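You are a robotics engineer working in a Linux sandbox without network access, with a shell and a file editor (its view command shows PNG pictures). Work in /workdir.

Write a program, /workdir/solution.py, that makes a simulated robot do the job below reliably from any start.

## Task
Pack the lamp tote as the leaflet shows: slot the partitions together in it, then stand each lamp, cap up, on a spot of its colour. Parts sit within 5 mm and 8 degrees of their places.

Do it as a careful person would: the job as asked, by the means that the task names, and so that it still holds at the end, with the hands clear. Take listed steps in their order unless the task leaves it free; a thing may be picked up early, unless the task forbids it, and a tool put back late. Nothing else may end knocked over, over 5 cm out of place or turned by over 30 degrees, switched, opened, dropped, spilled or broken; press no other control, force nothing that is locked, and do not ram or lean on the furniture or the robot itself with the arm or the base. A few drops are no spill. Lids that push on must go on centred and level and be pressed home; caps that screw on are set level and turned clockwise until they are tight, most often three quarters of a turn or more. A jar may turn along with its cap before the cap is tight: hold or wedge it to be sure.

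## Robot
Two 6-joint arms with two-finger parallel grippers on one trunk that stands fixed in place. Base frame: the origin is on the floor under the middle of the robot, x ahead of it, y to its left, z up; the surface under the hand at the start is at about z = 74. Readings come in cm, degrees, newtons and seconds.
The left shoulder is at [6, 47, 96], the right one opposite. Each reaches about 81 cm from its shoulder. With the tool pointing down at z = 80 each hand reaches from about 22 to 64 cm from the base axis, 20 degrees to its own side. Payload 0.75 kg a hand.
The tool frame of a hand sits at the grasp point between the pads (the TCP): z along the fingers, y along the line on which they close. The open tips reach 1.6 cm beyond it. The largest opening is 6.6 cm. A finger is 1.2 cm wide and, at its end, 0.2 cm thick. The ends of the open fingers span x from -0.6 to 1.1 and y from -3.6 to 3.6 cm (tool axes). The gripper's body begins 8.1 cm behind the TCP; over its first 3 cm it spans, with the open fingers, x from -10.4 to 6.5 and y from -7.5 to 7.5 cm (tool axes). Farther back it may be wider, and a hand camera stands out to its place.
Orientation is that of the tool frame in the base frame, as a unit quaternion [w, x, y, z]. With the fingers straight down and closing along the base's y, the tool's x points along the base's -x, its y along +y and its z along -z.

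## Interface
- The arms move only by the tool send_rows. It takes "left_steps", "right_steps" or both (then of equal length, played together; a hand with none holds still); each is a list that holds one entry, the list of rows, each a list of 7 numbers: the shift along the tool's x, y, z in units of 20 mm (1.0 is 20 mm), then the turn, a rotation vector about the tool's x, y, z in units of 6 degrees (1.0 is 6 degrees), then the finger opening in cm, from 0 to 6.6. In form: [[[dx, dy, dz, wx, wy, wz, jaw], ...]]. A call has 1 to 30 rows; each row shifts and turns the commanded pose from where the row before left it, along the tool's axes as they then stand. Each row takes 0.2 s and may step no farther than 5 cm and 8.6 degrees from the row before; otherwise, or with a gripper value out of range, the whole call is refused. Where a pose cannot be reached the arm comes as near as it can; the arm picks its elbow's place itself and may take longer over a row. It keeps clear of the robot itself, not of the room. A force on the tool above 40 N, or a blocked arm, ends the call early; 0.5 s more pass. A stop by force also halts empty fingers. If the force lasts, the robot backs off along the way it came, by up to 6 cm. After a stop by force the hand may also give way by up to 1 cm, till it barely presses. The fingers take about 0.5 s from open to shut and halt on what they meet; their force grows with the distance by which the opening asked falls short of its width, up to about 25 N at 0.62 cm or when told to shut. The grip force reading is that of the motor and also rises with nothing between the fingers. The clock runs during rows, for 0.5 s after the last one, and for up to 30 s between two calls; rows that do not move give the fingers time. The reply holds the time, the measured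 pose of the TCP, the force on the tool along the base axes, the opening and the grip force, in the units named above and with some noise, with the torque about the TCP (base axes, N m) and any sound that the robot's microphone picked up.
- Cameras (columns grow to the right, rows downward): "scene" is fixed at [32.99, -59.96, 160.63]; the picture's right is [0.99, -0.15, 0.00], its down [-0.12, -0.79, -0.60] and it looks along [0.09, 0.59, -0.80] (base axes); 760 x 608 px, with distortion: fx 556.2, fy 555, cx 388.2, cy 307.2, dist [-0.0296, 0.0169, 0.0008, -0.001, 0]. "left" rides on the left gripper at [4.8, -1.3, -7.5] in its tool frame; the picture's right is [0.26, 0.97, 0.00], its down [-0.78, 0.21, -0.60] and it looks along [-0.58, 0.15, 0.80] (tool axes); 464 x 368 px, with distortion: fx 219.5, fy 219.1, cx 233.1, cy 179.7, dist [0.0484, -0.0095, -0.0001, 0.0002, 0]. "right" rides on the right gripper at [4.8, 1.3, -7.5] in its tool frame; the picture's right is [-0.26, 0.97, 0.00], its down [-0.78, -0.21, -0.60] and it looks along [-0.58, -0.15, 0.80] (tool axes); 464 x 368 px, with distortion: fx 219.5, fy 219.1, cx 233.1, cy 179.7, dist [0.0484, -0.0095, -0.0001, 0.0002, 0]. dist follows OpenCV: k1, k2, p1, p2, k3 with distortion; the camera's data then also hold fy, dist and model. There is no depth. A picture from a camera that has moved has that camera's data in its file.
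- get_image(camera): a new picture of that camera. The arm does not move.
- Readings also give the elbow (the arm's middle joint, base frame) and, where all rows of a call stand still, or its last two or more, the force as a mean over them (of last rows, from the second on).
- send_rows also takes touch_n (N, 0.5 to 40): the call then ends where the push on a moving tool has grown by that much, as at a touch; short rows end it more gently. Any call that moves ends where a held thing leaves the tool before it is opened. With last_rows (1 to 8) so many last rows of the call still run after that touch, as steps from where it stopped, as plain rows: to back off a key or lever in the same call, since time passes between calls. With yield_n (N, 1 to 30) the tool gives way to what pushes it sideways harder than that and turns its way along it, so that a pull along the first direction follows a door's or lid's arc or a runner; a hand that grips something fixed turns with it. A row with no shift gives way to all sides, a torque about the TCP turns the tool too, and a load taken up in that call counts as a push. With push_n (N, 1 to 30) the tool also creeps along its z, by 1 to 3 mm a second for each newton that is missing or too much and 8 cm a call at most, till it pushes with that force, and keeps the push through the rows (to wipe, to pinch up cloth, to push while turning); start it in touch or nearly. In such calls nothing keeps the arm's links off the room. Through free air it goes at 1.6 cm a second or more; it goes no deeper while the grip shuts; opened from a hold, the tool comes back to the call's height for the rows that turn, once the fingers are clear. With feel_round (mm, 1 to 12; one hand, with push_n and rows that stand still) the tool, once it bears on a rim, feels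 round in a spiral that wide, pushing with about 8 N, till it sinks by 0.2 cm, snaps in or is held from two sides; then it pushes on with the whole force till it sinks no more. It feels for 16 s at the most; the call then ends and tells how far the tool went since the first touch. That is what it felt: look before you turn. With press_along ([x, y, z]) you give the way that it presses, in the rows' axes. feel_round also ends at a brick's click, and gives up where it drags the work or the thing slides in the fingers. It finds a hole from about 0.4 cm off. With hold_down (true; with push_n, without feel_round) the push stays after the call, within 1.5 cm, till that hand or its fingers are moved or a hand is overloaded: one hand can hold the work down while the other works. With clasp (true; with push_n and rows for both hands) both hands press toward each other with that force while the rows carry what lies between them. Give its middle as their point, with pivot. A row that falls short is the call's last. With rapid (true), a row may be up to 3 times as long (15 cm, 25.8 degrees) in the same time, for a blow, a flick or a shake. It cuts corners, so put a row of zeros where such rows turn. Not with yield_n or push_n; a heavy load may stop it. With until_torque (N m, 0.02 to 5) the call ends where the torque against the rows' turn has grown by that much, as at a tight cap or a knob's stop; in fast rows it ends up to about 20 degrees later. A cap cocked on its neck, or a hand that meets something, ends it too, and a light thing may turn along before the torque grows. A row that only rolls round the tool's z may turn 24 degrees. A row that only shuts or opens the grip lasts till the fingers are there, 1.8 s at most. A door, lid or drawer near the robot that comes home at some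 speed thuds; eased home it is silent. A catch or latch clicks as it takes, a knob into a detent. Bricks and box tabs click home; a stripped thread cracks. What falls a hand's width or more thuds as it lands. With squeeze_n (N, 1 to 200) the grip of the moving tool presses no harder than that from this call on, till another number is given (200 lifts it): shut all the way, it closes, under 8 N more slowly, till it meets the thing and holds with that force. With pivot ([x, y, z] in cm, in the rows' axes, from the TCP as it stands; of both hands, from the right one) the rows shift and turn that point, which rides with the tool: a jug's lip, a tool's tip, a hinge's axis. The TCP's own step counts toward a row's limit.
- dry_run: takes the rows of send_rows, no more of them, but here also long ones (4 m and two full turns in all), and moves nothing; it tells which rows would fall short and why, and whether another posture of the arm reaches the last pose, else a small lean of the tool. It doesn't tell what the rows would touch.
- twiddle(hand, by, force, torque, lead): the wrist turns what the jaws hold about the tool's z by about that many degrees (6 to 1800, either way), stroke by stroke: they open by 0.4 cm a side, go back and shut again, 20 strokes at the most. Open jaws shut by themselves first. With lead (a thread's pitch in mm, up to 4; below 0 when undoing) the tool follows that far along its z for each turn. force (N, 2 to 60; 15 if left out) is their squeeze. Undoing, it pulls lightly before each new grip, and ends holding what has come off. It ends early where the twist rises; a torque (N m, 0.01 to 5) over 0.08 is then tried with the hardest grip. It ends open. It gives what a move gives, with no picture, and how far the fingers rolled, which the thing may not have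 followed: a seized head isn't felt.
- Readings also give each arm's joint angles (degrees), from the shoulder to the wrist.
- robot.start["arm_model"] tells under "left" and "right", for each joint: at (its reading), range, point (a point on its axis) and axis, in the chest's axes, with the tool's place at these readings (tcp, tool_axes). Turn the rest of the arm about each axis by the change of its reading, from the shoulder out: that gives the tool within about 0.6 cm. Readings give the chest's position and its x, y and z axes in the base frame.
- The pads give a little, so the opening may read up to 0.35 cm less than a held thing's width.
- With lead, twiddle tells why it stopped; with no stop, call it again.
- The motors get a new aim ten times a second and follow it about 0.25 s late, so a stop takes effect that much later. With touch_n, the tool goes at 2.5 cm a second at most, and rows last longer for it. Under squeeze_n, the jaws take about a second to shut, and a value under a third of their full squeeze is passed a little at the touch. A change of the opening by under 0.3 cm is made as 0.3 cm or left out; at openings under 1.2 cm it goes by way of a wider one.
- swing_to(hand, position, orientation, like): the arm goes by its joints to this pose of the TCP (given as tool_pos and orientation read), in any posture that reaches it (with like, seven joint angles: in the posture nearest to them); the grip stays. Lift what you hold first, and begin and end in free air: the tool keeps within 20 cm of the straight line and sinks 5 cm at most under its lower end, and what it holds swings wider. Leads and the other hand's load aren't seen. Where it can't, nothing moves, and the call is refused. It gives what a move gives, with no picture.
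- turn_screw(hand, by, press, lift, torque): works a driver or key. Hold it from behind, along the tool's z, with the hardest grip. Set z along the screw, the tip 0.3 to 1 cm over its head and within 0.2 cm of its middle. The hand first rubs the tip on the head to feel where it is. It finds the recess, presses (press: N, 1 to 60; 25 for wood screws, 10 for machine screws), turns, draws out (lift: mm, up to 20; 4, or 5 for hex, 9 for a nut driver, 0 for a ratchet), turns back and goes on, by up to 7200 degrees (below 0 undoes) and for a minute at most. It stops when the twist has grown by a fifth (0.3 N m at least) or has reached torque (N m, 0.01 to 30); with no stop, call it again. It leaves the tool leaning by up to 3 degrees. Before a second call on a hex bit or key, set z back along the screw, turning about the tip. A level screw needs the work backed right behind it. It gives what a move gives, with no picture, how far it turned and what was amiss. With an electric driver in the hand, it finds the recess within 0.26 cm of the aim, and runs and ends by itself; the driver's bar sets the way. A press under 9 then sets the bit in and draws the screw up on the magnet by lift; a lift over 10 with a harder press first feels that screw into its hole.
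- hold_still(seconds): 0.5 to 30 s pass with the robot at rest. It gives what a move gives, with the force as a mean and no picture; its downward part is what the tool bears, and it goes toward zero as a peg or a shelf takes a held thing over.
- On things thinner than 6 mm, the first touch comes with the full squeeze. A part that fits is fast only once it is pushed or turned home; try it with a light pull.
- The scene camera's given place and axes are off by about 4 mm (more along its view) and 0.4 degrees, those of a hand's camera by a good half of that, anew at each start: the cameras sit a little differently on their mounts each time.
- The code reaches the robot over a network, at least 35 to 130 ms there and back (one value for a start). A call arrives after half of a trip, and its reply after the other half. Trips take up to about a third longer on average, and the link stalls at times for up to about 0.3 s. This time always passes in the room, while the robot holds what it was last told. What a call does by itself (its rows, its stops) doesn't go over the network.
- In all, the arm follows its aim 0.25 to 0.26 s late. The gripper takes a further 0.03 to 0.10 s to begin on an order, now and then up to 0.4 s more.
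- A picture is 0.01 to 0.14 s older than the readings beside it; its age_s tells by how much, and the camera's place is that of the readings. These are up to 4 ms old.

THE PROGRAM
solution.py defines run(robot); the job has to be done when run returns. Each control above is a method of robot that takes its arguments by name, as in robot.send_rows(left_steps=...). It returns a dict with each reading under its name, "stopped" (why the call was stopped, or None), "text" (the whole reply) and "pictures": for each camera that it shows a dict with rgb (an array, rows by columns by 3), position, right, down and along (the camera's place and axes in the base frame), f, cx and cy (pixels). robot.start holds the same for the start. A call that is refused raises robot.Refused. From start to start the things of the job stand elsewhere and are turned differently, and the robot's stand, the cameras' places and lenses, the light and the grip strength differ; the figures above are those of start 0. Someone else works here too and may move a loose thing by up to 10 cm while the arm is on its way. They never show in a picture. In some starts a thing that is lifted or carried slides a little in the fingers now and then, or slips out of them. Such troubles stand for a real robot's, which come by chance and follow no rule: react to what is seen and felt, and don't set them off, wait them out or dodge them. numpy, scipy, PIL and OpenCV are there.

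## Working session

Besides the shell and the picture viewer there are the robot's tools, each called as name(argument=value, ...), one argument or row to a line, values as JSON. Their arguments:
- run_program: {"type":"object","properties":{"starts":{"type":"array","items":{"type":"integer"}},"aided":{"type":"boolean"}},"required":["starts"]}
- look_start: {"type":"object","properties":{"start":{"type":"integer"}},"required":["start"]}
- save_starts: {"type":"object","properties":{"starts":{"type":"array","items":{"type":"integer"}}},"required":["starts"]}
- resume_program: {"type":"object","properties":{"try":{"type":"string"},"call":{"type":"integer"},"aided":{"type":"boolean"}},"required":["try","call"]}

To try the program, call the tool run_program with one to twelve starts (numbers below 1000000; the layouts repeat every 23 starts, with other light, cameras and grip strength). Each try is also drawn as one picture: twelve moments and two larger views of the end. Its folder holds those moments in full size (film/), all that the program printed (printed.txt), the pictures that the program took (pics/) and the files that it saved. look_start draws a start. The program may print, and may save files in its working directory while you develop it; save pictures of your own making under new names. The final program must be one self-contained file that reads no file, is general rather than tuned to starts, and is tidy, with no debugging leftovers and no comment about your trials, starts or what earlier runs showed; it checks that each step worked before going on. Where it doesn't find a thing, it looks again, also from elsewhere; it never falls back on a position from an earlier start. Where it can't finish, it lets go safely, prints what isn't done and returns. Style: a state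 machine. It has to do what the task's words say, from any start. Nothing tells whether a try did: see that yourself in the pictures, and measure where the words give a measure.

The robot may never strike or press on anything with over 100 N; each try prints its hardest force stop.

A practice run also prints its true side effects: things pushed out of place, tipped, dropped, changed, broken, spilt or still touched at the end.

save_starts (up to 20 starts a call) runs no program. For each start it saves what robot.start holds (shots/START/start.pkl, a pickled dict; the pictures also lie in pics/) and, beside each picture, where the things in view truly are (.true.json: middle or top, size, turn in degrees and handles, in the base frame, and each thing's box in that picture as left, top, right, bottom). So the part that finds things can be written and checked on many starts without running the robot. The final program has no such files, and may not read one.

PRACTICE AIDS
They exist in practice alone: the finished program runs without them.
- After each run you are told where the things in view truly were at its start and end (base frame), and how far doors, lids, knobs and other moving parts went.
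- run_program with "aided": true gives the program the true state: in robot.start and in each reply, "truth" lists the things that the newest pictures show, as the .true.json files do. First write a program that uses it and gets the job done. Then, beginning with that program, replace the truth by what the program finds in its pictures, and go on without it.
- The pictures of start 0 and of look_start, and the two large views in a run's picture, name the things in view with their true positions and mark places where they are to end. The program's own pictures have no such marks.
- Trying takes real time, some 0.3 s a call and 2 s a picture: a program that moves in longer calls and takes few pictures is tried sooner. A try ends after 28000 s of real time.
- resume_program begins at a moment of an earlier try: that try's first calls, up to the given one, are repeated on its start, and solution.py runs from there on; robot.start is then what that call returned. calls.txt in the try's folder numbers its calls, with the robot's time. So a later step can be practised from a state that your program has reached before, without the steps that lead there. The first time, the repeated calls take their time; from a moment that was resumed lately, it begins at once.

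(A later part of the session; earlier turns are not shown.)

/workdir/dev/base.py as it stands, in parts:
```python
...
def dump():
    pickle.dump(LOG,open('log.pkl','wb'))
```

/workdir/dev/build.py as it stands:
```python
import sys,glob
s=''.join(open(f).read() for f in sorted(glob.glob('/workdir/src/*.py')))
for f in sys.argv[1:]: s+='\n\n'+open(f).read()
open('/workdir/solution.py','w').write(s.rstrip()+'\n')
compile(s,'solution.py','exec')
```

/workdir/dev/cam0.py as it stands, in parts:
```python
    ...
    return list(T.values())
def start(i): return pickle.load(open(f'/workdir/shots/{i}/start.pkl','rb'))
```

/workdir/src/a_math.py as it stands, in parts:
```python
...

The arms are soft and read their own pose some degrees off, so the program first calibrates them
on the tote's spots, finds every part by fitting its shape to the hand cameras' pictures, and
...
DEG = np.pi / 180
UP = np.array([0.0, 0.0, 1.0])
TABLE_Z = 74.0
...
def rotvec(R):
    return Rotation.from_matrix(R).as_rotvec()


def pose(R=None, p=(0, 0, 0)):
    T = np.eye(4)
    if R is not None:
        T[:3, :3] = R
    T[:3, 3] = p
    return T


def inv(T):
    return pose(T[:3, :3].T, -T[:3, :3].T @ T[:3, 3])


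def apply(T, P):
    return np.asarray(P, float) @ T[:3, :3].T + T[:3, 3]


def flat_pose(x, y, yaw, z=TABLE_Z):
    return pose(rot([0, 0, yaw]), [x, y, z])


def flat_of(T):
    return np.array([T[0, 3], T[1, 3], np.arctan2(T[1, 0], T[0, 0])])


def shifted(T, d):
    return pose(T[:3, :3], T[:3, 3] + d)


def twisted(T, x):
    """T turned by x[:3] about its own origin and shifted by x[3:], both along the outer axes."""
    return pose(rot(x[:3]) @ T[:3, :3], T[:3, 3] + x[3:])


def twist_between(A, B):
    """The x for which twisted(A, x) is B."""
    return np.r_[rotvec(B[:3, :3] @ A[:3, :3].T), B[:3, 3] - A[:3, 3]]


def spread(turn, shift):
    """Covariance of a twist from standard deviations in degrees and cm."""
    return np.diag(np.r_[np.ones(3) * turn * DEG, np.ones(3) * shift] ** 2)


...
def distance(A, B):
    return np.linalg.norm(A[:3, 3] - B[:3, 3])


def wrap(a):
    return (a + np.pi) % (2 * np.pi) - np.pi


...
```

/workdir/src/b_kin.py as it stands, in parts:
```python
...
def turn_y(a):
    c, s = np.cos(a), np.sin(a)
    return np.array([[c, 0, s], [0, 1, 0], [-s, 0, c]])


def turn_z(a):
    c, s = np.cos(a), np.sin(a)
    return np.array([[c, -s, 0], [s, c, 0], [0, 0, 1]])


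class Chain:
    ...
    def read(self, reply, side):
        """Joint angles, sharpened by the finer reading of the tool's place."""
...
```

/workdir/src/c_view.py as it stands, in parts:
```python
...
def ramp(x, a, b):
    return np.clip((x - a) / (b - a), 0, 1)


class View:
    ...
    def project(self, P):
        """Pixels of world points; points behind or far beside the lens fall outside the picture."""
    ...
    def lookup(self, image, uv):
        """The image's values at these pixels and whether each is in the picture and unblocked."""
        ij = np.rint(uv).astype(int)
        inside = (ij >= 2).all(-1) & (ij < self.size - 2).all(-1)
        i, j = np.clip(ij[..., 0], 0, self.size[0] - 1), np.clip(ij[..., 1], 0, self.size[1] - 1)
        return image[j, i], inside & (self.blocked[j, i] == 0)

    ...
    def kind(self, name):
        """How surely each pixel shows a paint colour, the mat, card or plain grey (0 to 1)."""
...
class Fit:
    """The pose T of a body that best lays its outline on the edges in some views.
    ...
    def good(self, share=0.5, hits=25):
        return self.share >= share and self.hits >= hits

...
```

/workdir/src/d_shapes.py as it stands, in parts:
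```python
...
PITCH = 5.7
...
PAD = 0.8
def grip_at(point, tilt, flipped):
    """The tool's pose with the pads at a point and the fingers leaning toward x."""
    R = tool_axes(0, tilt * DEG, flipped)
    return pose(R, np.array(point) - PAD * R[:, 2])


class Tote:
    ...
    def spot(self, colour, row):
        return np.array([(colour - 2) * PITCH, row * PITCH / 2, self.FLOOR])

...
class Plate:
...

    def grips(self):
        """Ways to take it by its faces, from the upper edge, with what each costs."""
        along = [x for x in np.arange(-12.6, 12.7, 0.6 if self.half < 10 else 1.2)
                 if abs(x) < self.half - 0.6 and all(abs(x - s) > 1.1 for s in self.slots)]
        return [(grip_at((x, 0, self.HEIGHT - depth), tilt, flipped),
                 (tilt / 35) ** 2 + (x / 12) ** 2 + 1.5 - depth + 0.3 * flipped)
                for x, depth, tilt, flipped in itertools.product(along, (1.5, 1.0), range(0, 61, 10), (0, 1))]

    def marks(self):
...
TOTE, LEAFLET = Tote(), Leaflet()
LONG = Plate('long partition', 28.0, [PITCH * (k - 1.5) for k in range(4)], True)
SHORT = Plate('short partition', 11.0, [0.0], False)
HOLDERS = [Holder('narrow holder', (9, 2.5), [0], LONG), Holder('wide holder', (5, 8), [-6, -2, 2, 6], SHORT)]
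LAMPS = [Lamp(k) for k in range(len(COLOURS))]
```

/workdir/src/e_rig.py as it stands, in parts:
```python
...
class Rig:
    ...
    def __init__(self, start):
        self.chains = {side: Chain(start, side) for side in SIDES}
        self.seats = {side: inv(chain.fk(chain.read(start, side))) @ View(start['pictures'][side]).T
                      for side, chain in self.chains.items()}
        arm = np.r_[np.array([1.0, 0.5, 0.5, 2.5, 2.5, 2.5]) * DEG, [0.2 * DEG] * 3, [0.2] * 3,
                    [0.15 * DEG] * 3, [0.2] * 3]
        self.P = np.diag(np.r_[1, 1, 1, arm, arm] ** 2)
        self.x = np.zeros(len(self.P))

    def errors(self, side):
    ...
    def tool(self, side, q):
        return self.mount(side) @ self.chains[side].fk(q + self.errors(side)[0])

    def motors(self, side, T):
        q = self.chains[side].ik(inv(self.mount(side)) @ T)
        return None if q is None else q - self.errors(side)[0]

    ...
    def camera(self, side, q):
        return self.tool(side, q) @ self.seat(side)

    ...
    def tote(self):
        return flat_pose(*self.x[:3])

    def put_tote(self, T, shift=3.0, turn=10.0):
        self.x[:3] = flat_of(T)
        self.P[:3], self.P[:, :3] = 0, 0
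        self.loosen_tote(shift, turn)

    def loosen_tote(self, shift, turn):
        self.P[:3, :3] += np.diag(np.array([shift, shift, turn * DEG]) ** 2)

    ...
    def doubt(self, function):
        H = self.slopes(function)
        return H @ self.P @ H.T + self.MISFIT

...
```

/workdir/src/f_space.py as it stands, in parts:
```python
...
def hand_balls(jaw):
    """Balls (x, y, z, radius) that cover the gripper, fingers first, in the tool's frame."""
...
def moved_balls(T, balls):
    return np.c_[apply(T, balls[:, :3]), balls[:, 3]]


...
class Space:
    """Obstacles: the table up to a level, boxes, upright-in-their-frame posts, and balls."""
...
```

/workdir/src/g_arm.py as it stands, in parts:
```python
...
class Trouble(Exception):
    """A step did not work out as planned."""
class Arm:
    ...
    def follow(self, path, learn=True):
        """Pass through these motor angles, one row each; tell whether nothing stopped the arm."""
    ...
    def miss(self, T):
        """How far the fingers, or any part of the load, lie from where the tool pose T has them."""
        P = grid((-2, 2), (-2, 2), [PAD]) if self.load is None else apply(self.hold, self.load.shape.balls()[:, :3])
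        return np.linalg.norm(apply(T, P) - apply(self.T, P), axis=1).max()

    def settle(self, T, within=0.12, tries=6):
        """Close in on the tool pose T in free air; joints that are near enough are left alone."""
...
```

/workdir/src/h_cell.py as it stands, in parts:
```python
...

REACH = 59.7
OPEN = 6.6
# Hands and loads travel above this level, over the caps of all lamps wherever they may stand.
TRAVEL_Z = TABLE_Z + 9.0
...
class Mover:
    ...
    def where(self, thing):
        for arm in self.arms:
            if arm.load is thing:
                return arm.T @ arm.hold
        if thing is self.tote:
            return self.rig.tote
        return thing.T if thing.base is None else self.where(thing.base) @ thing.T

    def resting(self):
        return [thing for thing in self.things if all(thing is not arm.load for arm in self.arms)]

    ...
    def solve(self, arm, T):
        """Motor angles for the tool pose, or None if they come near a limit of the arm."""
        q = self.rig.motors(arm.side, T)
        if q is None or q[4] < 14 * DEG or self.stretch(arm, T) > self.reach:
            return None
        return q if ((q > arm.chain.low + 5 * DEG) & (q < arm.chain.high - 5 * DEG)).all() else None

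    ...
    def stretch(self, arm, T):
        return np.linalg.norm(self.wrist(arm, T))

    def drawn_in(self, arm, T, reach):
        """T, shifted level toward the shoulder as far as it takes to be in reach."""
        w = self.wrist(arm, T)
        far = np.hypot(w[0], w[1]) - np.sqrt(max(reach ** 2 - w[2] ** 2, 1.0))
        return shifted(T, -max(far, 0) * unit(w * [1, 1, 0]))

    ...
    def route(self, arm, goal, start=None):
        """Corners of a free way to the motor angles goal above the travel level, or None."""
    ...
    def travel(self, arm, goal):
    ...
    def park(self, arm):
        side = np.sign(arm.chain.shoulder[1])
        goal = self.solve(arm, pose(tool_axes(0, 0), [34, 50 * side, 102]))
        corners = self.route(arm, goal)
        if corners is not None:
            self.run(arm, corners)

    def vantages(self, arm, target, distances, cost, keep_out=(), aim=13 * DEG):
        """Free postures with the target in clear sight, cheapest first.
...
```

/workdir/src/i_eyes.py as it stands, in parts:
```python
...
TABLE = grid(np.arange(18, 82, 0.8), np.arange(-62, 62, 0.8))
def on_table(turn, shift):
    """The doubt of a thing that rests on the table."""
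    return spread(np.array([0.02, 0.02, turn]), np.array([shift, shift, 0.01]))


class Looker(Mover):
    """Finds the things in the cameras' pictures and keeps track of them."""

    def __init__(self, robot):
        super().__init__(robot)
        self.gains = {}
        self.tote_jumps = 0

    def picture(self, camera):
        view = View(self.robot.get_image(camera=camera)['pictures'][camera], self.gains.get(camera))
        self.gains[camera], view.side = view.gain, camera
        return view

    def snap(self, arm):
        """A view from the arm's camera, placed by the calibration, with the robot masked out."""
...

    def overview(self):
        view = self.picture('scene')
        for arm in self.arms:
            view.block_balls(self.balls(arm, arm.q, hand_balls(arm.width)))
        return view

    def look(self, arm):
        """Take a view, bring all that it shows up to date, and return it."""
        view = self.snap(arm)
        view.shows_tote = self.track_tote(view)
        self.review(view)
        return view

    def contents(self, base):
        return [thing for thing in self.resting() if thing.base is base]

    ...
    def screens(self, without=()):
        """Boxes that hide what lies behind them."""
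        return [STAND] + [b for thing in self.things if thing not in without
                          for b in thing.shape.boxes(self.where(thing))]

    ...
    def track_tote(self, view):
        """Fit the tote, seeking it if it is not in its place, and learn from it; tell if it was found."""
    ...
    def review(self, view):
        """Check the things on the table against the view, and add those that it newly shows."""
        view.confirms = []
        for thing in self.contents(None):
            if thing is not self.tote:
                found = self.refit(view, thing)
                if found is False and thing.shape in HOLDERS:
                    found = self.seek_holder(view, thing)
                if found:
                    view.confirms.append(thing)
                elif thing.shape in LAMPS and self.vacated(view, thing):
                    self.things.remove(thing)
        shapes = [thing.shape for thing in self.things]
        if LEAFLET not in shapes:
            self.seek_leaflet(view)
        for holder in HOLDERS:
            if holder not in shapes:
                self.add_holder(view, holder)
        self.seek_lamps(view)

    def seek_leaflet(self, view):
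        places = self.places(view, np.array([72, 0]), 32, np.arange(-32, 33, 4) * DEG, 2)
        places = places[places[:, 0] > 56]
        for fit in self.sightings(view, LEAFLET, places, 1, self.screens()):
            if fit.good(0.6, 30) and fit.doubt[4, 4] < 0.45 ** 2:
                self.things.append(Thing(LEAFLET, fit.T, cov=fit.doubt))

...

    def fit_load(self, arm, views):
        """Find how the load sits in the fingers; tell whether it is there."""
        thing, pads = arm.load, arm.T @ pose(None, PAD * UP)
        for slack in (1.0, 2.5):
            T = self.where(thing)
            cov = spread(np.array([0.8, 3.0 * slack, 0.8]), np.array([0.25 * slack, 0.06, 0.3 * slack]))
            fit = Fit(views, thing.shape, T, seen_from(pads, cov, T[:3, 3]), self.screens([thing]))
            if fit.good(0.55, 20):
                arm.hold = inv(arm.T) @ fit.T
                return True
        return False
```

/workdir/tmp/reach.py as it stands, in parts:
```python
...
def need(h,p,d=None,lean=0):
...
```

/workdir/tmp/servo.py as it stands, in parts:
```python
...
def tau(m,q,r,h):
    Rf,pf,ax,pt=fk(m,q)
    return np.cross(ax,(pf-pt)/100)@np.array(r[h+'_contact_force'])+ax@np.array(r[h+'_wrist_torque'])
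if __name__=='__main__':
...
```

```bash
cd /workdir; cat > src/j_plan.py <<'E'
# ---------------------------------------------------------------- choosing grips

# A load enters the tote plumb from this far above its place; elsewhere less will do.
TOTE_DEPTH, TABLE_DEPTH = 5.7, 3.0
DETOUR_COST = 3.0


class Access:
    """How an arm gets at a thing in some place: its tool goes to place @ turn @ grip."""

    def __init__(self, arm, turn, grip, depth, cost):
        self.arm, self.turn, self.grip, self.depth, self.cost = arm, turn, grip, depth, cost


class Site:
    """A place of a thing as one arm sees it; works out and remembers the access for each grip."""

    def __init__(self, planner, arm, thing, place, in_tote):
        self.planner, self.arm, self.shape, self.place = planner, arm, thing.shape, place
        self.depth = TOTE_DEPTH if in_tote else TABLE_DEPTH
        self.space = planner.space(without=[thing])
        self.known = {}

    def access(self, grip):
        key = grip.tobytes()
        if key not in self.known:
            self.known[key] = self.work_out(grip)
        return self.known[key]

    def work_out(self, grip):
        options, best = [], None
        for turn in self.shape.TURNS:
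            T = self.place @ turn @ grip
            q = self.planner.solve(self.arm, T)
            if q is not None:
                options.append((self.planner.strain(self.arm, T, q) + 4 * abs(T[2, 1]), turn))
        for strain, turn in sorted(options, key=lambda option: option[0]):
            if best is not None and strain >= best.cost:
                break
            cost = strain + self.crowding(self.place @ turn @ grip, grip)
            if cost < (np.inf if best is None else best.cost):
                best = Access(self.arm, turn, grip, self.depth, cost)
        return best

    def crowding(self, T, grip):
        """What the lack of room on the way down to the tool pose T costs; infinite without any."""
        hand, load = hand_balls(self.shape.JAW), moved_balls(inv(grip), self.shape.balls())
        if self.space.gaps(moved_balls(T, hand)).min() < 0.2:
            return np.inf
        path = self.planner.column(self.arm, T, np.vstack([hand, load]), self.depth)
        if path is None:
            return np.inf
        balls = np.array([self.planner.balls(self.arm, q, hand) for q in path])
        gaps = self.space.gaps(balls.reshape(-1, 4)).reshape(len(path), -1).min(0)
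        fingers, rest = gaps[:FINGER_BALLS].min(), gaps[FINGER_BALLS:].min()
        for q in path:
            above = self.planner.rig.tool(self.arm.side, q)
            if np.linalg.norm(above[:2, 3] - T[:2, 3]) > 0.1 and self.space.gaps(moved_balls(above, load)).min() < 0:
                return np.inf
        if fingers < 0.2 or rest < 0.6:
            return np.inf
        return 1.5 * ramp(fingers, 0.7, 0.2) + 1.5 * ramp(rest, 2.0, 0.6)


class Planner(Looker):
    """Chooses who takes a thing how, so that it can be put in its place."""

    BACK_OFF = pose(None, -5.0 * UP)

    def strain(self, arm, T, q):
        return (0.6 * ramp(self.stretch(arm, T), 55, 60) ** 2 + 0.3 * (q[3] / (90 * DEG)) ** 2
                + 0.3 * (q[5] / (120 * DEG)) ** 2 + ramp(q[4], 35 * DEG, 14 * DEG))

    def sites(self, thing, place, in_tote):
        return {arm: Site(self, arm, thing, place, in_tote) for arm in self.arms}

    def direct(self, sources, targets):
        """The cost and the access of the best grip with which one arm can both take and put."""
        best = np.inf, None
        for arm in self.arms:
            for grip, cost in sources[arm].shape.grips:
                if cost >= best[0]:
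                    break
                put = targets[arm].access(grip)
                take = put and sources[arm].access(grip)
                if take and cost + take.cost + put.cost < best[0]:
                    best = cost + take.cost + put.cost, take
        return best

    def indirect(self, thing, sources, targets):
        """The like for a grip after which the thing is set down or changes hands on its way."""
        takes = [(cost + take.cost, take) for arm in self.arms for grip, cost in thing.shape.grips
                 for take in [sources[arm].access(grip)] if take]
        best = np.inf, None
        for cost, take in sorted(takes, key=lambda option: option[0]):
            if cost >= best[0] - DETOUR_COST:
                break
            if thing.shape.round:
                onward = self.relay(take.arm, thing, take.grip, targets)
            else:
                onward = self.meeting(take.arm, thing, take.grip, targets[self.other(take.arm)])
            if onward and cost + onward[0] + DETOUR_COST < best[0]:
                best = cost + onward[0] + DETOUR_COST, take
                if thing.shape.round:
                    break
        return best

    def spots(self, without=()):
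        """Places on the bare mat, each with the room around it, those that suit both arms first."""
        known = self.mat & (self.space(0, without).gaps(np.c_[TABLE, np.tile([TABLE_Z + 1, 0], (len(TABLE), 1))]) > 0.5)
        shape = len(np.unique(TABLE[:, 0])), -1
        room = 0.8 * cv2.distanceTransform(np.pad(known.reshape(shape), 1).astype(np.uint8), cv2.DIST_L2, 5)[1:-1, 1:-1]
        room = room.ravel()
        far = np.max([np.linalg.norm(TABLE - arm.chain.shoulder[:2], axis=1) for arm in self.arms], axis=0)
        cost = np.where(room > 3.6, ramp(far, 54, 80) * 3 + 1.5 * ramp(room, 6.5, 3.6), np.inf)
        while np.isfinite(cost.min()):
            k = cost.argmin()
            yield TABLE[k], room[k]
            cost[np.linalg.norm(TABLE - TABLE[k], axis=1) < 3] = np.inf

    def relay(self, arm, thing, grip, targets):
        """Cost, place and access for setting a lamp down where an arm can take it on to its spot."""
        for xy, _ in itertools.islice(self.spots([thing]), 40):
            sites = self.sites(thing, flat_pose(*xy, 0), False)
            put = sites[arm].access(grip)
            cost = self.direct(sites, targets)[0] if put else np.inf
            if np.isfinite(cost):
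                return cost + put.cost, sites[arm].place, put
        return None

    def hands_apart(self, shape, first, second):
        """The least gap between two hands that come to these grips of a thing, or leave them."""
        hand = hand_balls(shape.JAW)
        a, b = (np.vstack([moved_balls(grip @ pose(None, -back * UP), hand) for back in (0, 2.5)])
                for grip in (first, second))
        return (cdist(a[:, :3], b[:, :3]) - a[:, 3:] - b[:, 3]).min()

    def meeting(self, giver, thing, grip, target):
        """Cost, the other hand's grip and the pose in the air for handing a partition over."""
        options = [(cost + put.cost, turn @ other) for other, cost in thing.shape.grips
                   for put in [target.access(other)] if put for turn in thing.shape.TURNS]
        for cost, other in sorted(options, key=lambda option: option[0]):
            if other[:3, 2] @ grip[:3, 2] < np.cos(45 * DEG) and self.hands_apart(thing.shape, grip, other) > 1.0:
                found = self.air_pose(thing, {giver: grip, self.other(giver): other})
                if found:
                    return cost + found[0], other, found[1]
        return None

    def air_pose(self, thing, grips):
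        """Cost and pose of a thing that both arms hold with ease, if possible over bare mat."""
        places = [(xy, ramp(room, 8, 3.6)) for xy, room in itertools.islice(self.spots(), 5)] + [((34, 0), 2.0)]
        options = []
        for (xy, risk), yaw, pitch in itertools.product(places, (60, 90, 120, 240, 270, 300), (-30, -15, 0, 15, 30)):
            T = pose(turn_z(yaw * DEG) @ turn_y(pitch * DEG), [*xy, 0])
            parts = np.vstack([thing.shape.balls()] + [moved_balls(grip, hand_balls(thing.shape.JAW))
                                                       for grip in grips.values()])
            T[2, 3] = TRAVEL_Z + 1.6 - (apply(T, parts[:, :3])[:, 2] - parts[:, 3]).min()
            q = {arm: self.solve(arm, T @ grip) for arm, grip in grips.items()}
            if all(q[arm] is not None and self.solve(arm, T @ grips[arm] @ self.BACK_OFF) is not None for arm in q):
                options.append((risk + sum(self.strain(arm, T @ grips[arm], q[arm]) for arm in q), T, q))
        space = self.space(TRAVEL_Z)
        for cost, T, q in sorted(options, key=lambda option: option[0]):
            a, b = (self.balls(arm, q[arm], hand_balls(thing.shape.JAW)) for arm in q)
            if space.gaps(np.vstack([a, b])).min() > 1.5 and Space(0, balls=a).gaps(b).min() > 0.8:
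                return cost, T
        return None


E
cat > src/k_job.py <<'E'
# ---------------------------------------------------------------- the job

class Goal:
    """A place in the tote and the kind of thing that belongs there."""

    def __init__(self, shape, x, y=0.0, yaw=0.0):
        self.shape, self.T = shape, flat_pose(x, y, yaw, TOTE.FLOOR)

    def error(self, T):
        """How far off a pose in the tote's frame is, in cm and in degrees."""
        off = inv(self.T) @ T
        middle = self.shape.HEIGHT / 2 * UP
        if self.shape.round:
            turn = np.arccos(np.clip(off[2, 2], -1, 1))
        else:
            turn = min(np.linalg.norm(rotvec((off @ turn)[:3, :3])) for turn in self.shape.TURNS)
        return np.linalg.norm(apply(off, middle) - middle), turn / DEG

    def met_by(self, T, shift=0.45, turn=7.0):
        return bool((np.array(self.error(T)) < (shift, turn)).all())


STEPS = [[Goal(LONG, 0)]]
STEPS += [[Goal(SHORT, PITCH * x, yaw=np.pi / 2) for x in pair] for pair in ((-1.5, -0.5), (0.5, 1.5))]
STEPS += [[Goal(lamp, *TOTE.spot(lamp.colour, row)[:2]) for row in (-1, 1)] for lamp in LAMPS]
SWEEP = [(36, 34), (36, -34), (60, -34), (60, 34), (30, 8), (30, -10), (62, 0), (44, 50), (44, -52),
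         (26, 48), (26, -48), (70, -48), (70, 46)]


class Job(Planner):
    """The state machine.  Each state is a method that returns the next state."""

    MAX_TROUBLES = 25

    def __init__(self, robot):
        super().__init__(robot)
        self.thing = self.goal = self.take = None
        self.troubles = 0

    def execute(self):
        state = self.calibrate
        while state is not None:
            try:
                state = state()
            except (Trouble, self.robot.Refused) as trouble:
                print('Trouble in %s: %s' % (state.__name__, trouble))
                self.troubles += 1
                state = None if state == self.finish else self.recover if self.troubles < self.MAX_TROUBLES else self.finish

    # What is where

    @property
    def carrier(self):
        return next((arm for arm in self.arms if arm.load is not None), None)

    def occupant(self, goal):
        return next((t for t in self.contents(self.tote) if t.shape is goal.shape and goal.met_by(t.T)), None)

    def open_goals(self):
        """The places still to be filled in the first step that is not done."""
        steps = ([goal for goal in step if self.occupant(goal) is None] for step in STEPS)
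        return next((goals for goals in steps if goals), [])

    def unpacked(self, shape):
        packed = [self.occupant(goal) for step in STEPS for goal in step]
        return [thing for thing in self.resting() if thing.shape is shape and thing not in packed]

    def missing(self):
        """The kinds of which fewer are known than the job needs."""
        needed = [TOTE, LEAFLET] + [goal.shape for step in STEPS for goal in step]
        known = [thing.shape for thing in self.things]
        return {shape for shape in needed if known.count(shape) < needed.count(shape)}

    # Ways of looking

    def go_and_see(self, arm, target, distances, cost, keep_out=()):
        """Take the arm to the best vantage that it can get to; tell whether there was one."""
        for q in itertools.islice(self.vantages(arm, target, distances, cost, keep_out), 4):
            corners = self.route(arm, q)
            if corners is not None:
                self.run(arm, corners)
                return True
        return False

    def look_down_on(self, xy, distances=(28, 34, 40)):
        """Look at a place on the table with the nearer free arm; return the view, if any."""
        target = np.r_[xy, TABLE_Z + 2]
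        for arm in sorted(self.arms, key=lambda arm: np.linalg.norm(arm.chain.shoulder - target)):
            for _ in range(2 if arm.load is None else 0):
                if self.go_and_see(arm, target, distances, lambda sight, far: 3 * sight[2] + 0.05 * far):
                    return self.look(arm)
                if self.other(arm).load is None:
                    self.park(self.other(arm))
        return None

    def telling_vantages(self, arm):
        """Vantages of the tote, those that would teach the calibration most first."""
        def gain(q):
            eye = self.rig.camera(arm.side, q)
            return -np.linalg.slogdet(self.rig.doubt(lambda: eye @ inv(self.rig.camera(arm.side, q)) @ self.rig.tote))[1]

        options = self.vantages(arm, self.rig.tote[:3, 3] + 2 * UP, (19, 25),
                                lambda sight, _: 3 * self.rng.random() + 5 * (sight[2] > -0.6))
        return sorted(itertools.islice(options, 25), key=gain)

    def calibrate_arm(self, arm):
        """Show the tote to the arm's camera from several postures; tell whether all views agreed."""
        self.park(self.other(arm))
        jumps, views = self.tote_jumps, 0
        for offset in ((0, 0), (0, 12), (0, -12), (10, 0), (-8, 0)):
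            self.go_and_see(arm, self.rig.tote[:3, 3] + [*offset, 2], (28, 32), lambda sight, _: 3 * sight[2])
            if self.track_tote(self.snap(arm)):
                break
        for _ in range(10):
            corners = next(filter(None, (self.route(arm, q) for q in self.telling_vantages(arm))), None)
            if corners is not None:
                self.run(arm, corners)
                views += self.track_tote(self.snap(arm))
            if views == 6:
                break
        return views == 6 and jumps == self.tote_jumps

    def watch(self, arm, helper=None):
        """Look at the tote and the load, also with the helper's camera; return the views."""
        views = [self.snap(eye) for eye in (helper, arm) if eye is not None]
        if not any([self.track_tote(view) for view in views]):
            raise Trouble('the tote is not in sight')
        for view in views:
            view.T = self.rig.camera(view.side, view.q)
        if arm.load is not None and not self.fit_load(arm, views):
            raise Trouble('the %s is not seen in the fingers' % arm.load.shape.name)
        return views

    def post_helper(self, arm, place, column):
        """Bring the other camera to face a partition that goes to this place; return its arm, if it got there."""
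        helper, hand = self.other(arm), self.hand(arm)
        middle = apply(place, [0, 0, 5.5])
        target = middle + place[:3, 0] * np.clip((helper.chain.shoulder - middle) @ place[:3, 0], -1, 1) \
            * max(arm.load.shape.half - 8, 0)
        keep_out = np.vstack([self.balls(arm, q, hand) for q in column[::3]]) + [0, 0, 0, 1.0]

        def cost(sight, far):
            return -4 * abs(sight @ place[:3, 1]) + 4 * abs(sight[2] + 0.65) + 0.08 * far

        return helper if self.go_and_see(helper, target, (18, 23, 29), cost, keep_out) else None

    # Ways of moving

    def pass_through(self, arm, poses, learn=True):
        path = [self.rig.motors(arm.side, T) for T in poses]
        if any(q is None for q in path):
            raise Trouble('the place is beyond the %s arm' % arm.side)
        if not arm.follow(path, learn):
            raise Trouble('the %s arm was stopped: %s' % (arm.side, arm.stopped))

    def glide(self, arm, T, step=0.8, learn=True):
        """Take the tool straight to the pose T."""
        start = arm.T
        way = twist_between(start, T)
        n = max(1, int(np.ceil(arm.miss(T) / step)))
        self.pass_through(arm, [twisted(start, way * (k + 1) / n) for k in range(n)], learn)

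    def column_at(self, arm, T, depth):
        column = self.column(arm, T, self.hand(arm), depth)
        if column is None:
            raise Trouble('the place is beyond the %s arm' % arm.side)
        return column

    def rise(self, arm, depth):
        """Go straight up to the travel level, leaning in toward the shoulder where the arm runs out."""
        start, hand = arm.T, self.hand(arm)
        height = max(TRAVEL_Z + 0.6 - (apply(start, hand[:, :3])[:, 2] - hand[:, 3]).min(), depth)
        heights = np.r_[0.3, np.arange(0.8, height, 1.0), height]
        self.pass_through(arm, [self.drawn_in(arm, shifted(start, h * UP), FULL_REACH if h <= depth else self.reach)
                                for h in heights])

    def let_go(self, arm, base, depth):
        thing = arm.load
        T = self.where(thing)
        arm.grip(thing.shape.JAW - 0.4)
        arm.load = None
        thing.base, thing.cov = base, on_table(1, 0.2)
        thing.T = flat_pose(*flat_of(T)) if base is None else inv(self.where(base)) @ T
        self.rise(arm, depth)

    def lower(self, arm, place):
        """Lower the load to a pose; tell whether it got there."""
        T = place @ inv(arm.hold)
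        self.glide(arm, T, 0.6, False)
        if arm.T[2, 3] - T[2, 3] > 0.3:
            self.glide(arm, shifted(T, -0.4 * UP), 0.6, False)
        return arm.T[2, 3] - T[2, 3] < 0.35

    # The states

    def calibrate(self):
        self.rig.put_tote(flat_pose(42, -4, 0))
        self.seek_leaflet(self.overview())
        for _ in range(3):
            if all(self.calibrate_arm(arm) for arm in self.arms[::-1]):
                return self.survey
            self.rig.forget()
            self.things = [thing for thing in self.things if thing is not self.tote]
        raise Trouble('the arms could not be calibrated on the tote')

    def survey(self):
        for k, xy in enumerate(SWEEP):
            if k >= 5 and not self.missing():
                break
            self.look_down_on(xy)
        return self.choose

    def choose(self):
        goals = self.open_goals()
        if not goals:
            return self.finish
        things = self.unpacked(goals[0].shape)
        if not things:
            raise Trouble('no %s is known' % goals[0].shape.name)
        for self.reach in (REACH, FULL_REACH):
            targets = {goal: self.sites(things[0], self.rig.tote @ goal.T, True) for goal in goals}
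            sources = {thing: self.sites(thing, self.where(thing), thing.base is self.tote) for thing in things}
            plans = {(thing, goal): self.direct(sources[thing], targets[goal]) for thing in things for goal in goals}
            for thing, goal in plans:
                if min(cost for cost, _ in plans.values()) > DETOUR_COST + 2:
                    plans[thing, goal] = min(plans[thing, goal], self.indirect(thing, sources[thing], targets[goal]),
                                             key=lambda plan: plan[0])

            def total(pair):
                rest = [min(cost, 8) for (thing, goal), (cost, _) in plans.items() if thing is not pair[0] and goal is not pair[1]]
                return plans[pair][0] + 1.05 * min(rest, default=0)

            self.thing, self.goal = min(plans, key=total)
            self.take = plans[self.thing, self.goal][1]
            if self.take is not None:
                return self.fetch
        raise Trouble('no grip is found for the %s' % goals[0].shape.name)

    def fetch(self):
        thing, take, arm = self.thing, self.take, self.take.arm
        planned = self.where(thing)
        arm.jaw = thing.shape.JAW
        self.travel(arm, self.column_at(arm, planned @ take.turn @ take.grip, take.depth)[-1])
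        view = self.look(arm)
        if thing.base is not self.tote and (thing.base or thing) not in view.confirms:
            raise Trouble('the %s is not seen in its place' % thing.shape.name)
        site = Site(self, arm, thing, self.where(thing), thing.base is self.tote)
        T = site.place @ take.turn @ take.grip
        if distance(planned, site.place) > 1.0 or not np.isfinite(site.crowding(T, take.grip)):
            return self.choose
        column = self.column_at(arm, T, take.depth)
        self.pass_through(arm, [self.rig.tool(arm.side, q) for q in column[:2:-1]])
        arm.settle(self.rig.tool(arm.side, column[3]), 0.2)
        self.glide(arm, T)
        arm.settle(T, 0.15, 3)
        if arm.miss(T) > 0.5:
            raise Trouble('the fingers did not get round the %s' % thing.shape.name)
        arm.grip(0, thing.shape.SQUEEZE)
        hold = inv(arm.T) @ site.place
        hold[1, 3] -= apply(hold, apply(take.turn @ take.grip, PAD * UP))[1]
        arm.load, arm.hold = thing, hold
        self.rise(arm, take.depth)
        if not self.fit_load(arm, [self.snap(arm)]):
            raise Trouble('the %s is not seen in the fingers' % thing.shape.name)
        return self.carry

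    def carry(self):
        arm = self.carrier
        targets = self.sites(self.thing, self.rig.tote @ self.goal.T, True)
        self.put = targets[arm].access(inv(arm.hold))
        if self.put is not None:
            return self.insert
        if self.thing.shape.round:
            self.onward = self.relay(arm, self.thing, inv(arm.hold), targets)
        else:
            self.onward = self.meeting(arm, self.thing, inv(arm.hold), targets[self.other(arm)])
        if self.onward is None:
            raise Trouble('no way on is found for the %s' % self.thing.shape.name)
        return self.set_down if self.thing.shape.round else self.hand_over

    def set_down(self):
        arm = self.carrier
        _, place, put = self.onward
        place = place @ put.turn
        self.travel(arm, self.column_at(arm, place @ inv(arm.hold), put.depth)[-1])
        view = self.look(arm)
        if not self.fit_load(arm, [view]):
            raise Trouble('the %s is not seen in the fingers' % self.thing.shape.name)
        if self.space(0).gaps(moved_balls(place, self.thing.shape.balls())).min() < 0.5:
            return self.carry
        column = self.column_at(arm, place @ inv(arm.hold), put.depth)
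        self.pass_through(arm, [self.rig.tool(arm.side, q) for q in column[:0:-1]])
        if not self.lower(arm, shifted(place, -0.05 * UP)):
            raise Trouble('the %s does not come down on the table' % self.thing.shape.name)
        self.let_go(arm, None, put.depth)
        self.look(arm)
        return self.choose

    def hand_over(self):
        giver, thing = self.carrier, self.thing
        taker = self.other(giver)
        _, grip, place = self.onward
        self.travel(giver, self.solve(giver, place @ inv(giver.hold)))
        taker.jaw = thing.shape.JAW
        self.travel(taker, self.solve(taker, place @ grip @ self.BACK_OFF))
        if not self.fit_load(giver, [self.snap(giver), self.snap(taker)]):
            raise Trouble('the %s is not seen in the fingers' % thing.shape.name)
        if self.hands_apart(thing.shape, inv(giver.hold), grip) < 0.6:
            return self.carry
        T = self.where(thing) @ grip
        taker.settle(T @ self.BACK_OFF, 0.2)
        self.glide(taker, T)
        taker.settle(T, 0.12, 4)
        if taker.miss(T) > 0.5:
            raise Trouble('the other hand did not get round the %s' % thing.shape.name)
        taker.grip(0, thing.shape.SQUEEZE)
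        hold = inv(taker.T) @ self.where(thing)
        giver.grip(thing.shape.JAW)
        giver.load, taker.load, taker.hold = None, thing, hold
        self.glide(giver, giver.T @ self.BACK_OFF)
        if not self.fit_load(taker, [self.snap(giver), self.snap(taker)]):
            raise Trouble('the %s is not seen in the fingers' % thing.shape.name)
        self.park(giver)
        return self.carry

    def insert(self):
        arm, thing, local = self.carrier, self.thing, self.goal.T @ self.put.turn
        planned = self.rig.tote @ local
        column = self.column_at(arm, planned @ inv(arm.hold), TOTE_DEPTH)
        self.travel(arm, column[-1])
        helper = None if thing.shape.round else self.post_helper(arm, planned, column)
        self.watch(arm, helper)
        place = self.rig.tote @ local
        site = Site(self, arm, thing, place, True)
        if distance(planned, place) > 1.0 or not np.isfinite(site.crowding(place @ inv(arm.hold), inv(arm.hold))):
            return self.carry
        stages = thing.shape.entry(inv(arm.hold))
        self.glide(arm, place @ stages[0][0] @ inv(arm.hold))
        arm.settle(place @ stages[0][0] @ inv(arm.hold))
        for stage, check in stages[1:]:
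            through = self.lower(arm, self.rig.tote @ local @ stage)
            if through and check:
                self.rig.loosen_tote(0.1, 0.4)
                self.watch(arm, helper)
                off = apply(inv(self.rig.tote @ local @ stage) @ self.where(thing), thing.shape.balls()[:, :3])
                through = abs(off - thing.shape.balls()[:, :3]).max() < 0.5
            if not through:
                self.rig.loosen_tote(0.2, 1.0)
                raise Trouble('the %s does not go in' % thing.shape.name)
        self.let_go(arm, self.tote, TOTE_DEPTH)
        self.rig.loosen_tote(0.1, 0.4)
        self.recheck(self.watch(arm, helper))
        return self.choose

    def recheck(self, views):
        """Measure anew how the things in the tote stand."""
        for thing in self.contents(self.tote):
            fit = Fit(views, thing.shape, self.where(thing), spread(1.5, 0.15), self.screens([thing]))
            if fit.good(0.6, 25):
                thing.T = inv(self.rig.tote) @ fit.T

    def recover(self):
        return self.finish

    def finish(self):
        for arm in self.arms:
            self.rise(arm, 1.0)
        for arm in self.arms:
            self.park(arm)
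        left = [goal.shape.name for step in STEPS for goal in step if self.occupant(goal) is None]
        print('Not done: ' + ', '.join(left) if left else 'The tote is packed.')


def run(robot):
    Job(robot).execute()
E
python - <<'E'
s=open('/workdir/src/d_shapes.py').read()
s=s.replace('''    def grips(self):
        """Ways to take it by its faces, from the upper edge, with what each costs."""''','''    @functools.cached_property
    def grips(self):
        """Ways to take it by its faces, from the upper edge, with what each costs, cheapest first."""''')
s=s.replace('''        return [(grip_at((x, 0, self.HEIGHT - depth), tilt, flipped),
                 (tilt / 35) ** 2 + (x / 12) ** 2 + 1.5 - depth + 0.3 * flipped)
                for x, depth, tilt, flipped in itertools.product(along, (1.5, 1.0), range(0, 61, 10), (0, 1))]
''','''        return sorted(((grip_at((x, 0, self.HEIGHT - depth), tilt, flipped),
                        (tilt / 35) ** 2 + (x / 12) ** 2 + 1.5 - depth + 0.3 * flipped)
                       for x, depth, tilt, flipped in itertools.product(along, (1.5, 1.0), range(0, 61, 10), (0, 1))),
                      key=lambda grip: grip[1])

    def entry(self, grip):
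        """Poses, from its place, through which it goes in, and after which of them to look.

        The long one has little play lengthwise: its far end goes in first and feels for the wall.
        """
        if not self.slots:
            return [(pose(None, h * UP), check) for h, check in ((5.5, False), (4.0, True), (2.0, False), (-0.05, True))]
        far = -np.sign(grip[0, 3] + 1e-6)
        return [(pose(turn_y(far * dip / (2 * self.half)), [far * shift, 0, h]), check) for shift, h, dip, check in
                ((-0.15, 5.5, 0, False), (-0.15, 4.95, 1.0, True), (0.22, 4.95, 1.0, False), (0.2, 4.1, 0, True),
                 (0.05, 2.2, 0, False), (0, -0.05, 0, True))]
''')
s=s.replace('''    def grips(self):
        """Ways to take it by the cap, with what each costs."""
        return [(grip_at((0, 0, 6.0), tilt, flipped), (tilt / 35) ** 2 + (tilt > 40) + 0.5 * flipped)
                for tilt, flipped in itertools.product(range(0, 61, 10), (0, 1))]
''','''    @functools.cached_property
    def grips(self):
        """Ways to take it by the cap, with what each costs, cheapest first."""
        return sorted(((grip_at((0, 0, 6.0), tilt, flipped), (tilt / 35) ** 2 + (tilt > 40) + 0.5 * flipped)
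                       for tilt, flipped in itertools.product(range(0, 61, 10), (0, 1))), key=lambda grip: grip[1])

    def entry(self, _):
        return [(pose(None, h * UP), check) for h, check in ((5.5, False), (3.2, False), (-0.05, True))]
''')
open('/workdir/src/d_shapes.py','w').write(s)
s=open('/workdir/src/h_cell.py').read()
s=s.replace("REACH = 59.7\nOPEN = 6.6\n","# How far from the shoulder the wrist is sent by choice, and at need.\nREACH, FULL_REACH = 59.7, 60.3\n")
open('/workdir/src/h_cell.py','w').write(s)
s=open('/workdir/src/e_rig.py').read()
s=s.replace('''                      for side, chain in self.chains.items()}
        arm = np.r_''','''                      for side, chain in self.chains.items()}
        self.x = np.zeros(3 + 2 * 18)
        self.forget()

    def forget(self):
        arm = np.r_''')
s=s.replace("        self.x = np.zeros(len(self.P))\n","        self.x[3:] = 0\n")
open('/workdir/src/e_rig.py','w').write(s)
s=open('/workdir/src/i_eyes.py').read()
s=s.replace('''        self.tote_jumps = 0
''','''        self.tote_jumps = 0
        self.mat = np.zeros(len(TABLE), bool)
''')
s=s.replace('''        view.confirms = []
''','''        mat, seen = view.lookup(view.kind('mat'), view.project(np.c_[TABLE, np.full(len(TABLE), TABLE_Z)]))
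        self.mat |= seen & (mat > 0.7) & (TABLE[:, 0] < view.T[0, 3] + 8) | (TABLE[:, 0] > 32) & seen & (mat > 0.7)
        view.confirms = []
''')
open('/workdir/src/i_eyes.py','w').write(s)
E
cat > dev/dbg.py <<'E'
import pickle, time
np.set_printoptions(precision=2, suppress=True, linewidth=200)
_LOG = open('log.txt', 'w')
def _log(*a):
    print(*a, file=_LOG); _LOG.flush()
_S = dict(truth=None, n=0, calls=0, job=None, clock=0, pics=0)
_KEY = {'tote': 'tote', 'long': 'long partition', 'short': 'short partition'}
def _truth(shape, T):
    if not _S['truth']: return ''
    c = apply(T, [0, 0, {'tote': 2.7}.get(shape.name, getattr(shape, 'HEIGHT', 0) / 2)])
    w = shape.name.split()[0]
    ts = [t for t in _S['truth'] if (t['name'].startswith(w) or w == 'tote' and 'tote' in t['name'])]
    if not ts: return 'no truth'
    t = min(ts, key=lambda t: np.linalg.norm(c - t['centre']))
    return 'est-true %s dyaw %.1f tilt %.1f/%s' % (c - t['centre'], 0 if shape.round else wrap(2 * (flat_of(T)[2] - t['yaw'] * DEG)) / 2 / DEG, np.degrees(np.arccos(min(1, T[2, 2]))), t.get('tilt'))
class _Robot:
    def __init__(s, r): s.r = r; s.start = r.start; s.Refused = r.Refused
    def __getattr__(s, n):
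        f = getattr(s.r, n)
        def g(**k):
            o = f(**k); _S['calls'] += 1
            if o.get('truth'): _S['truth'] = o['truth']
            if 'clock' in o: _S['clock'] = o['clock']
            if o.get('stopped'): _log('   STOPPED', n, o['stopped'], o['text'][:600])
            elif n != 'get_image':
                extra = [l for l in o['text'].split('\n') if not l.split(':')[0].strip() in o and l.strip()]
                if extra and extra != _S.get('extra'): _log('   text', extra)
                _S['extra'] = extra
            if n == 'get_image': _S['pic'] = o['pictures'][k['camera']]['rgb']; _S['pics'] += 1
            else: _S['reply'] = o
            return o
        return g
def _wrap(cls, name, after=None, before=None):
    f = getattr(cls, name)
    def g(self, *a, **k):
        if before: before(self, *a, **k)
        r = f(self, *a, **k)
        if after: after(self, r, *a, **k)
        return r
    g.__name__ = name
    setattr(cls, name, g)
_ALL = [TOTE, LEAFLET, LONG, SHORT] + HOLDERS + LAMPS
def _state(J):
    ix = lambda t: None if t is None else J.things.index(t)
    return dict(x=J.rig.x.copy(), P=J.rig.P.copy(), mat=J.mat.copy(), reach=J.reach,
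                things=[(_ALL.index(t.shape), t.T, ix(t.base), t.cov) for t in J.things],
                arms=[dict(q=a.q, width=a.width, jaw=a.jaw, load=ix(a.load), hold=a.hold) for a in J.arms])
def _snapped(J, v, *a):
    v.n = _S['n']; _S['n'] += 1
    d = {k: x for k, x in v.__dict__.items() if k not in ('rgb', '_kinds', 'blocked')}
    pickle.dump(dict(view=d, png=cv2.imencode('.jpg', np.asarray(_S['pic'])[..., :3], [1, 97, cv2.IMWRITE_JPEG_SAMPLING_FACTOR, cv2.IMWRITE_JPEG_SAMPLING_FACTOR_444])[1], blocked=cv2.imencode('.png', v.blocked)[1], state=_state(J), truth=_S['truth']), _VIEWS); _VIEWS.flush()
_VIEWS = open('views.pkl', 'wb')
_wrap(Looker, 'snap', _snapped); _wrap(Looker, 'overview', _snapped)
_fi = Fit.__init__
def _fit(self, *a, **k):
    _fi(self, *a, **k); _S['fit'] = self
Fit.__init__ = _fit
_wrap(Rig, 'learn', before=lambda r, fn, fit: _S.update(tf=(fit.hits, fit.seen, twist_between(r.tote, fit.T) / ([DEG] * 3 + [1] * 3))))
_wrap(Looker, 'track_tote', lambda J, r, v: _log('   v%d %s tote' % (v.n, v.side), r, *(('%d/%d' % _S['tf'][:2], _S['tf'][2], 'jumps', J.tote_jumps, _truth(TOTE, J.rig.tote)) if r else ('%d/%d' % (_S['fit'].hits, _S['fit'].seen),))))
_wrap(Looker, 'review', lambda J, r, v: _log('   v%d confirms' % v.n, [t.shape.name[:6] for t in v.confirms], 'missing', [s.name for s in J.missing()]))
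_wrap(Looker, 'fit_load', before=lambda J, arm, vs: _S.update(hold=arm.hold),
      after=lambda J, r, arm, vs: _log('   v%s load' % [v.n for v in vs], r, '%d/%d' % (_S['fit'].hits, _S['fit'].seen), 'slid', twist_between(np.eye(4), pose(None, -PAD * UP) @ arm.hold @ inv(_S['hold']) @ pose(None, PAD * UP)) / ([DEG] * 3 + [1] * 3), 'w', arm.width, _truth(arm.load.shape, J.where(arm.load))))
_wrap(Arm, 'settle', before=lambda a, T, *r: _S.update(m0=(a.miss(T), _S['calls'])), after=lambda a, r, T, *x: _log('   settle %.2f -> %.2f in %d' % (_S['m0'][0], a.miss(T), _S['calls'] - _S['m0'][1])))
_wrap(Arm, 'grip', lambda a, r, *x: _log('   grip', a.side, x, 'width', a.width, 'force', _S['reply'][a.side + '_finger_force']))
_wrap(Job, 'lower', lambda J, r, arm, P: _log('   lower', r, 'off', (lambda x: np.r_[P[:3, :3].T @ x[:3] / DEG, P[:3, :3].T @ x[3:]])(twist_between(P, J.where(arm.load))), 'F', _S['reply'][arm.side + '_contact_force']))
_wrap(Job, 'recheck', lambda J, r, vs: _log('   packed', ' '.join('%s %.2f/%.1f' % (t.shape.name[:2], *min(g.error(t.T) for s in STEPS for g in s if g.shape is t.shape)) for t in J.contents(J.tote))))
def _acc(t):
    G = t.grip; p = apply(G, PAD * UP)
    return '%s x %.1f z %.1f tilt %.0f flip %d cost %.2f' % (t.arm.side, p[0], p[2], np.degrees(np.arccos(-G[2, 2])), G[1, 1] < 0, t.cost)
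def _enter(name):
    def before(J):
        _log('%s t=%.0f call=%d cpu=%.0f' % (name.upper(), _S['clock'], _S['calls'], time.process_time()), *((J.thing.shape.name, J.where(J.thing)[:3, 3], _acc(J.take), 'goal', J.goal.T[:2, 3]) if name == 'fetch' else (_acc(J.put),) if name == 'insert' else ()))
    return before
for _n in _STATES if '_STATES' in globals() else ('calibrate', 'survey', 'choose', 'fetch', 'carry', 'set_down', 'hand_over', 'insert', 'recover', 'search', 'inspect', 'finish'):
    if hasattr(Job, _n): _wrap(Job, _n, before=_enter(_n))
_print = print
def print(*a, **k):
    _print(*a, **k)
    if 'file' not in k: _print('>>>', *a, file=_LOG)
def run(robot):
    pickle.dump({k: v for k, v in robot.start.items()}, open('start.pkl', 'wb'))
    J = Job(_Robot(robot))
    try:
        J.execute()
    except Exception:
        import traceback; print(traceback.format_exc())
    print('calls', _S['calls'], 'pics', _S['pics'], 'clock', _S['clock'], 'cpu %.0f' % time.process_time())
    for t in J.things: _log(t.shape.name, J.where(t)[:3, 3], flat_of(J.where(t))[2] / DEG)
E
python dev/build.py dev/dbg.py && echo ok
```

```text
ok
```

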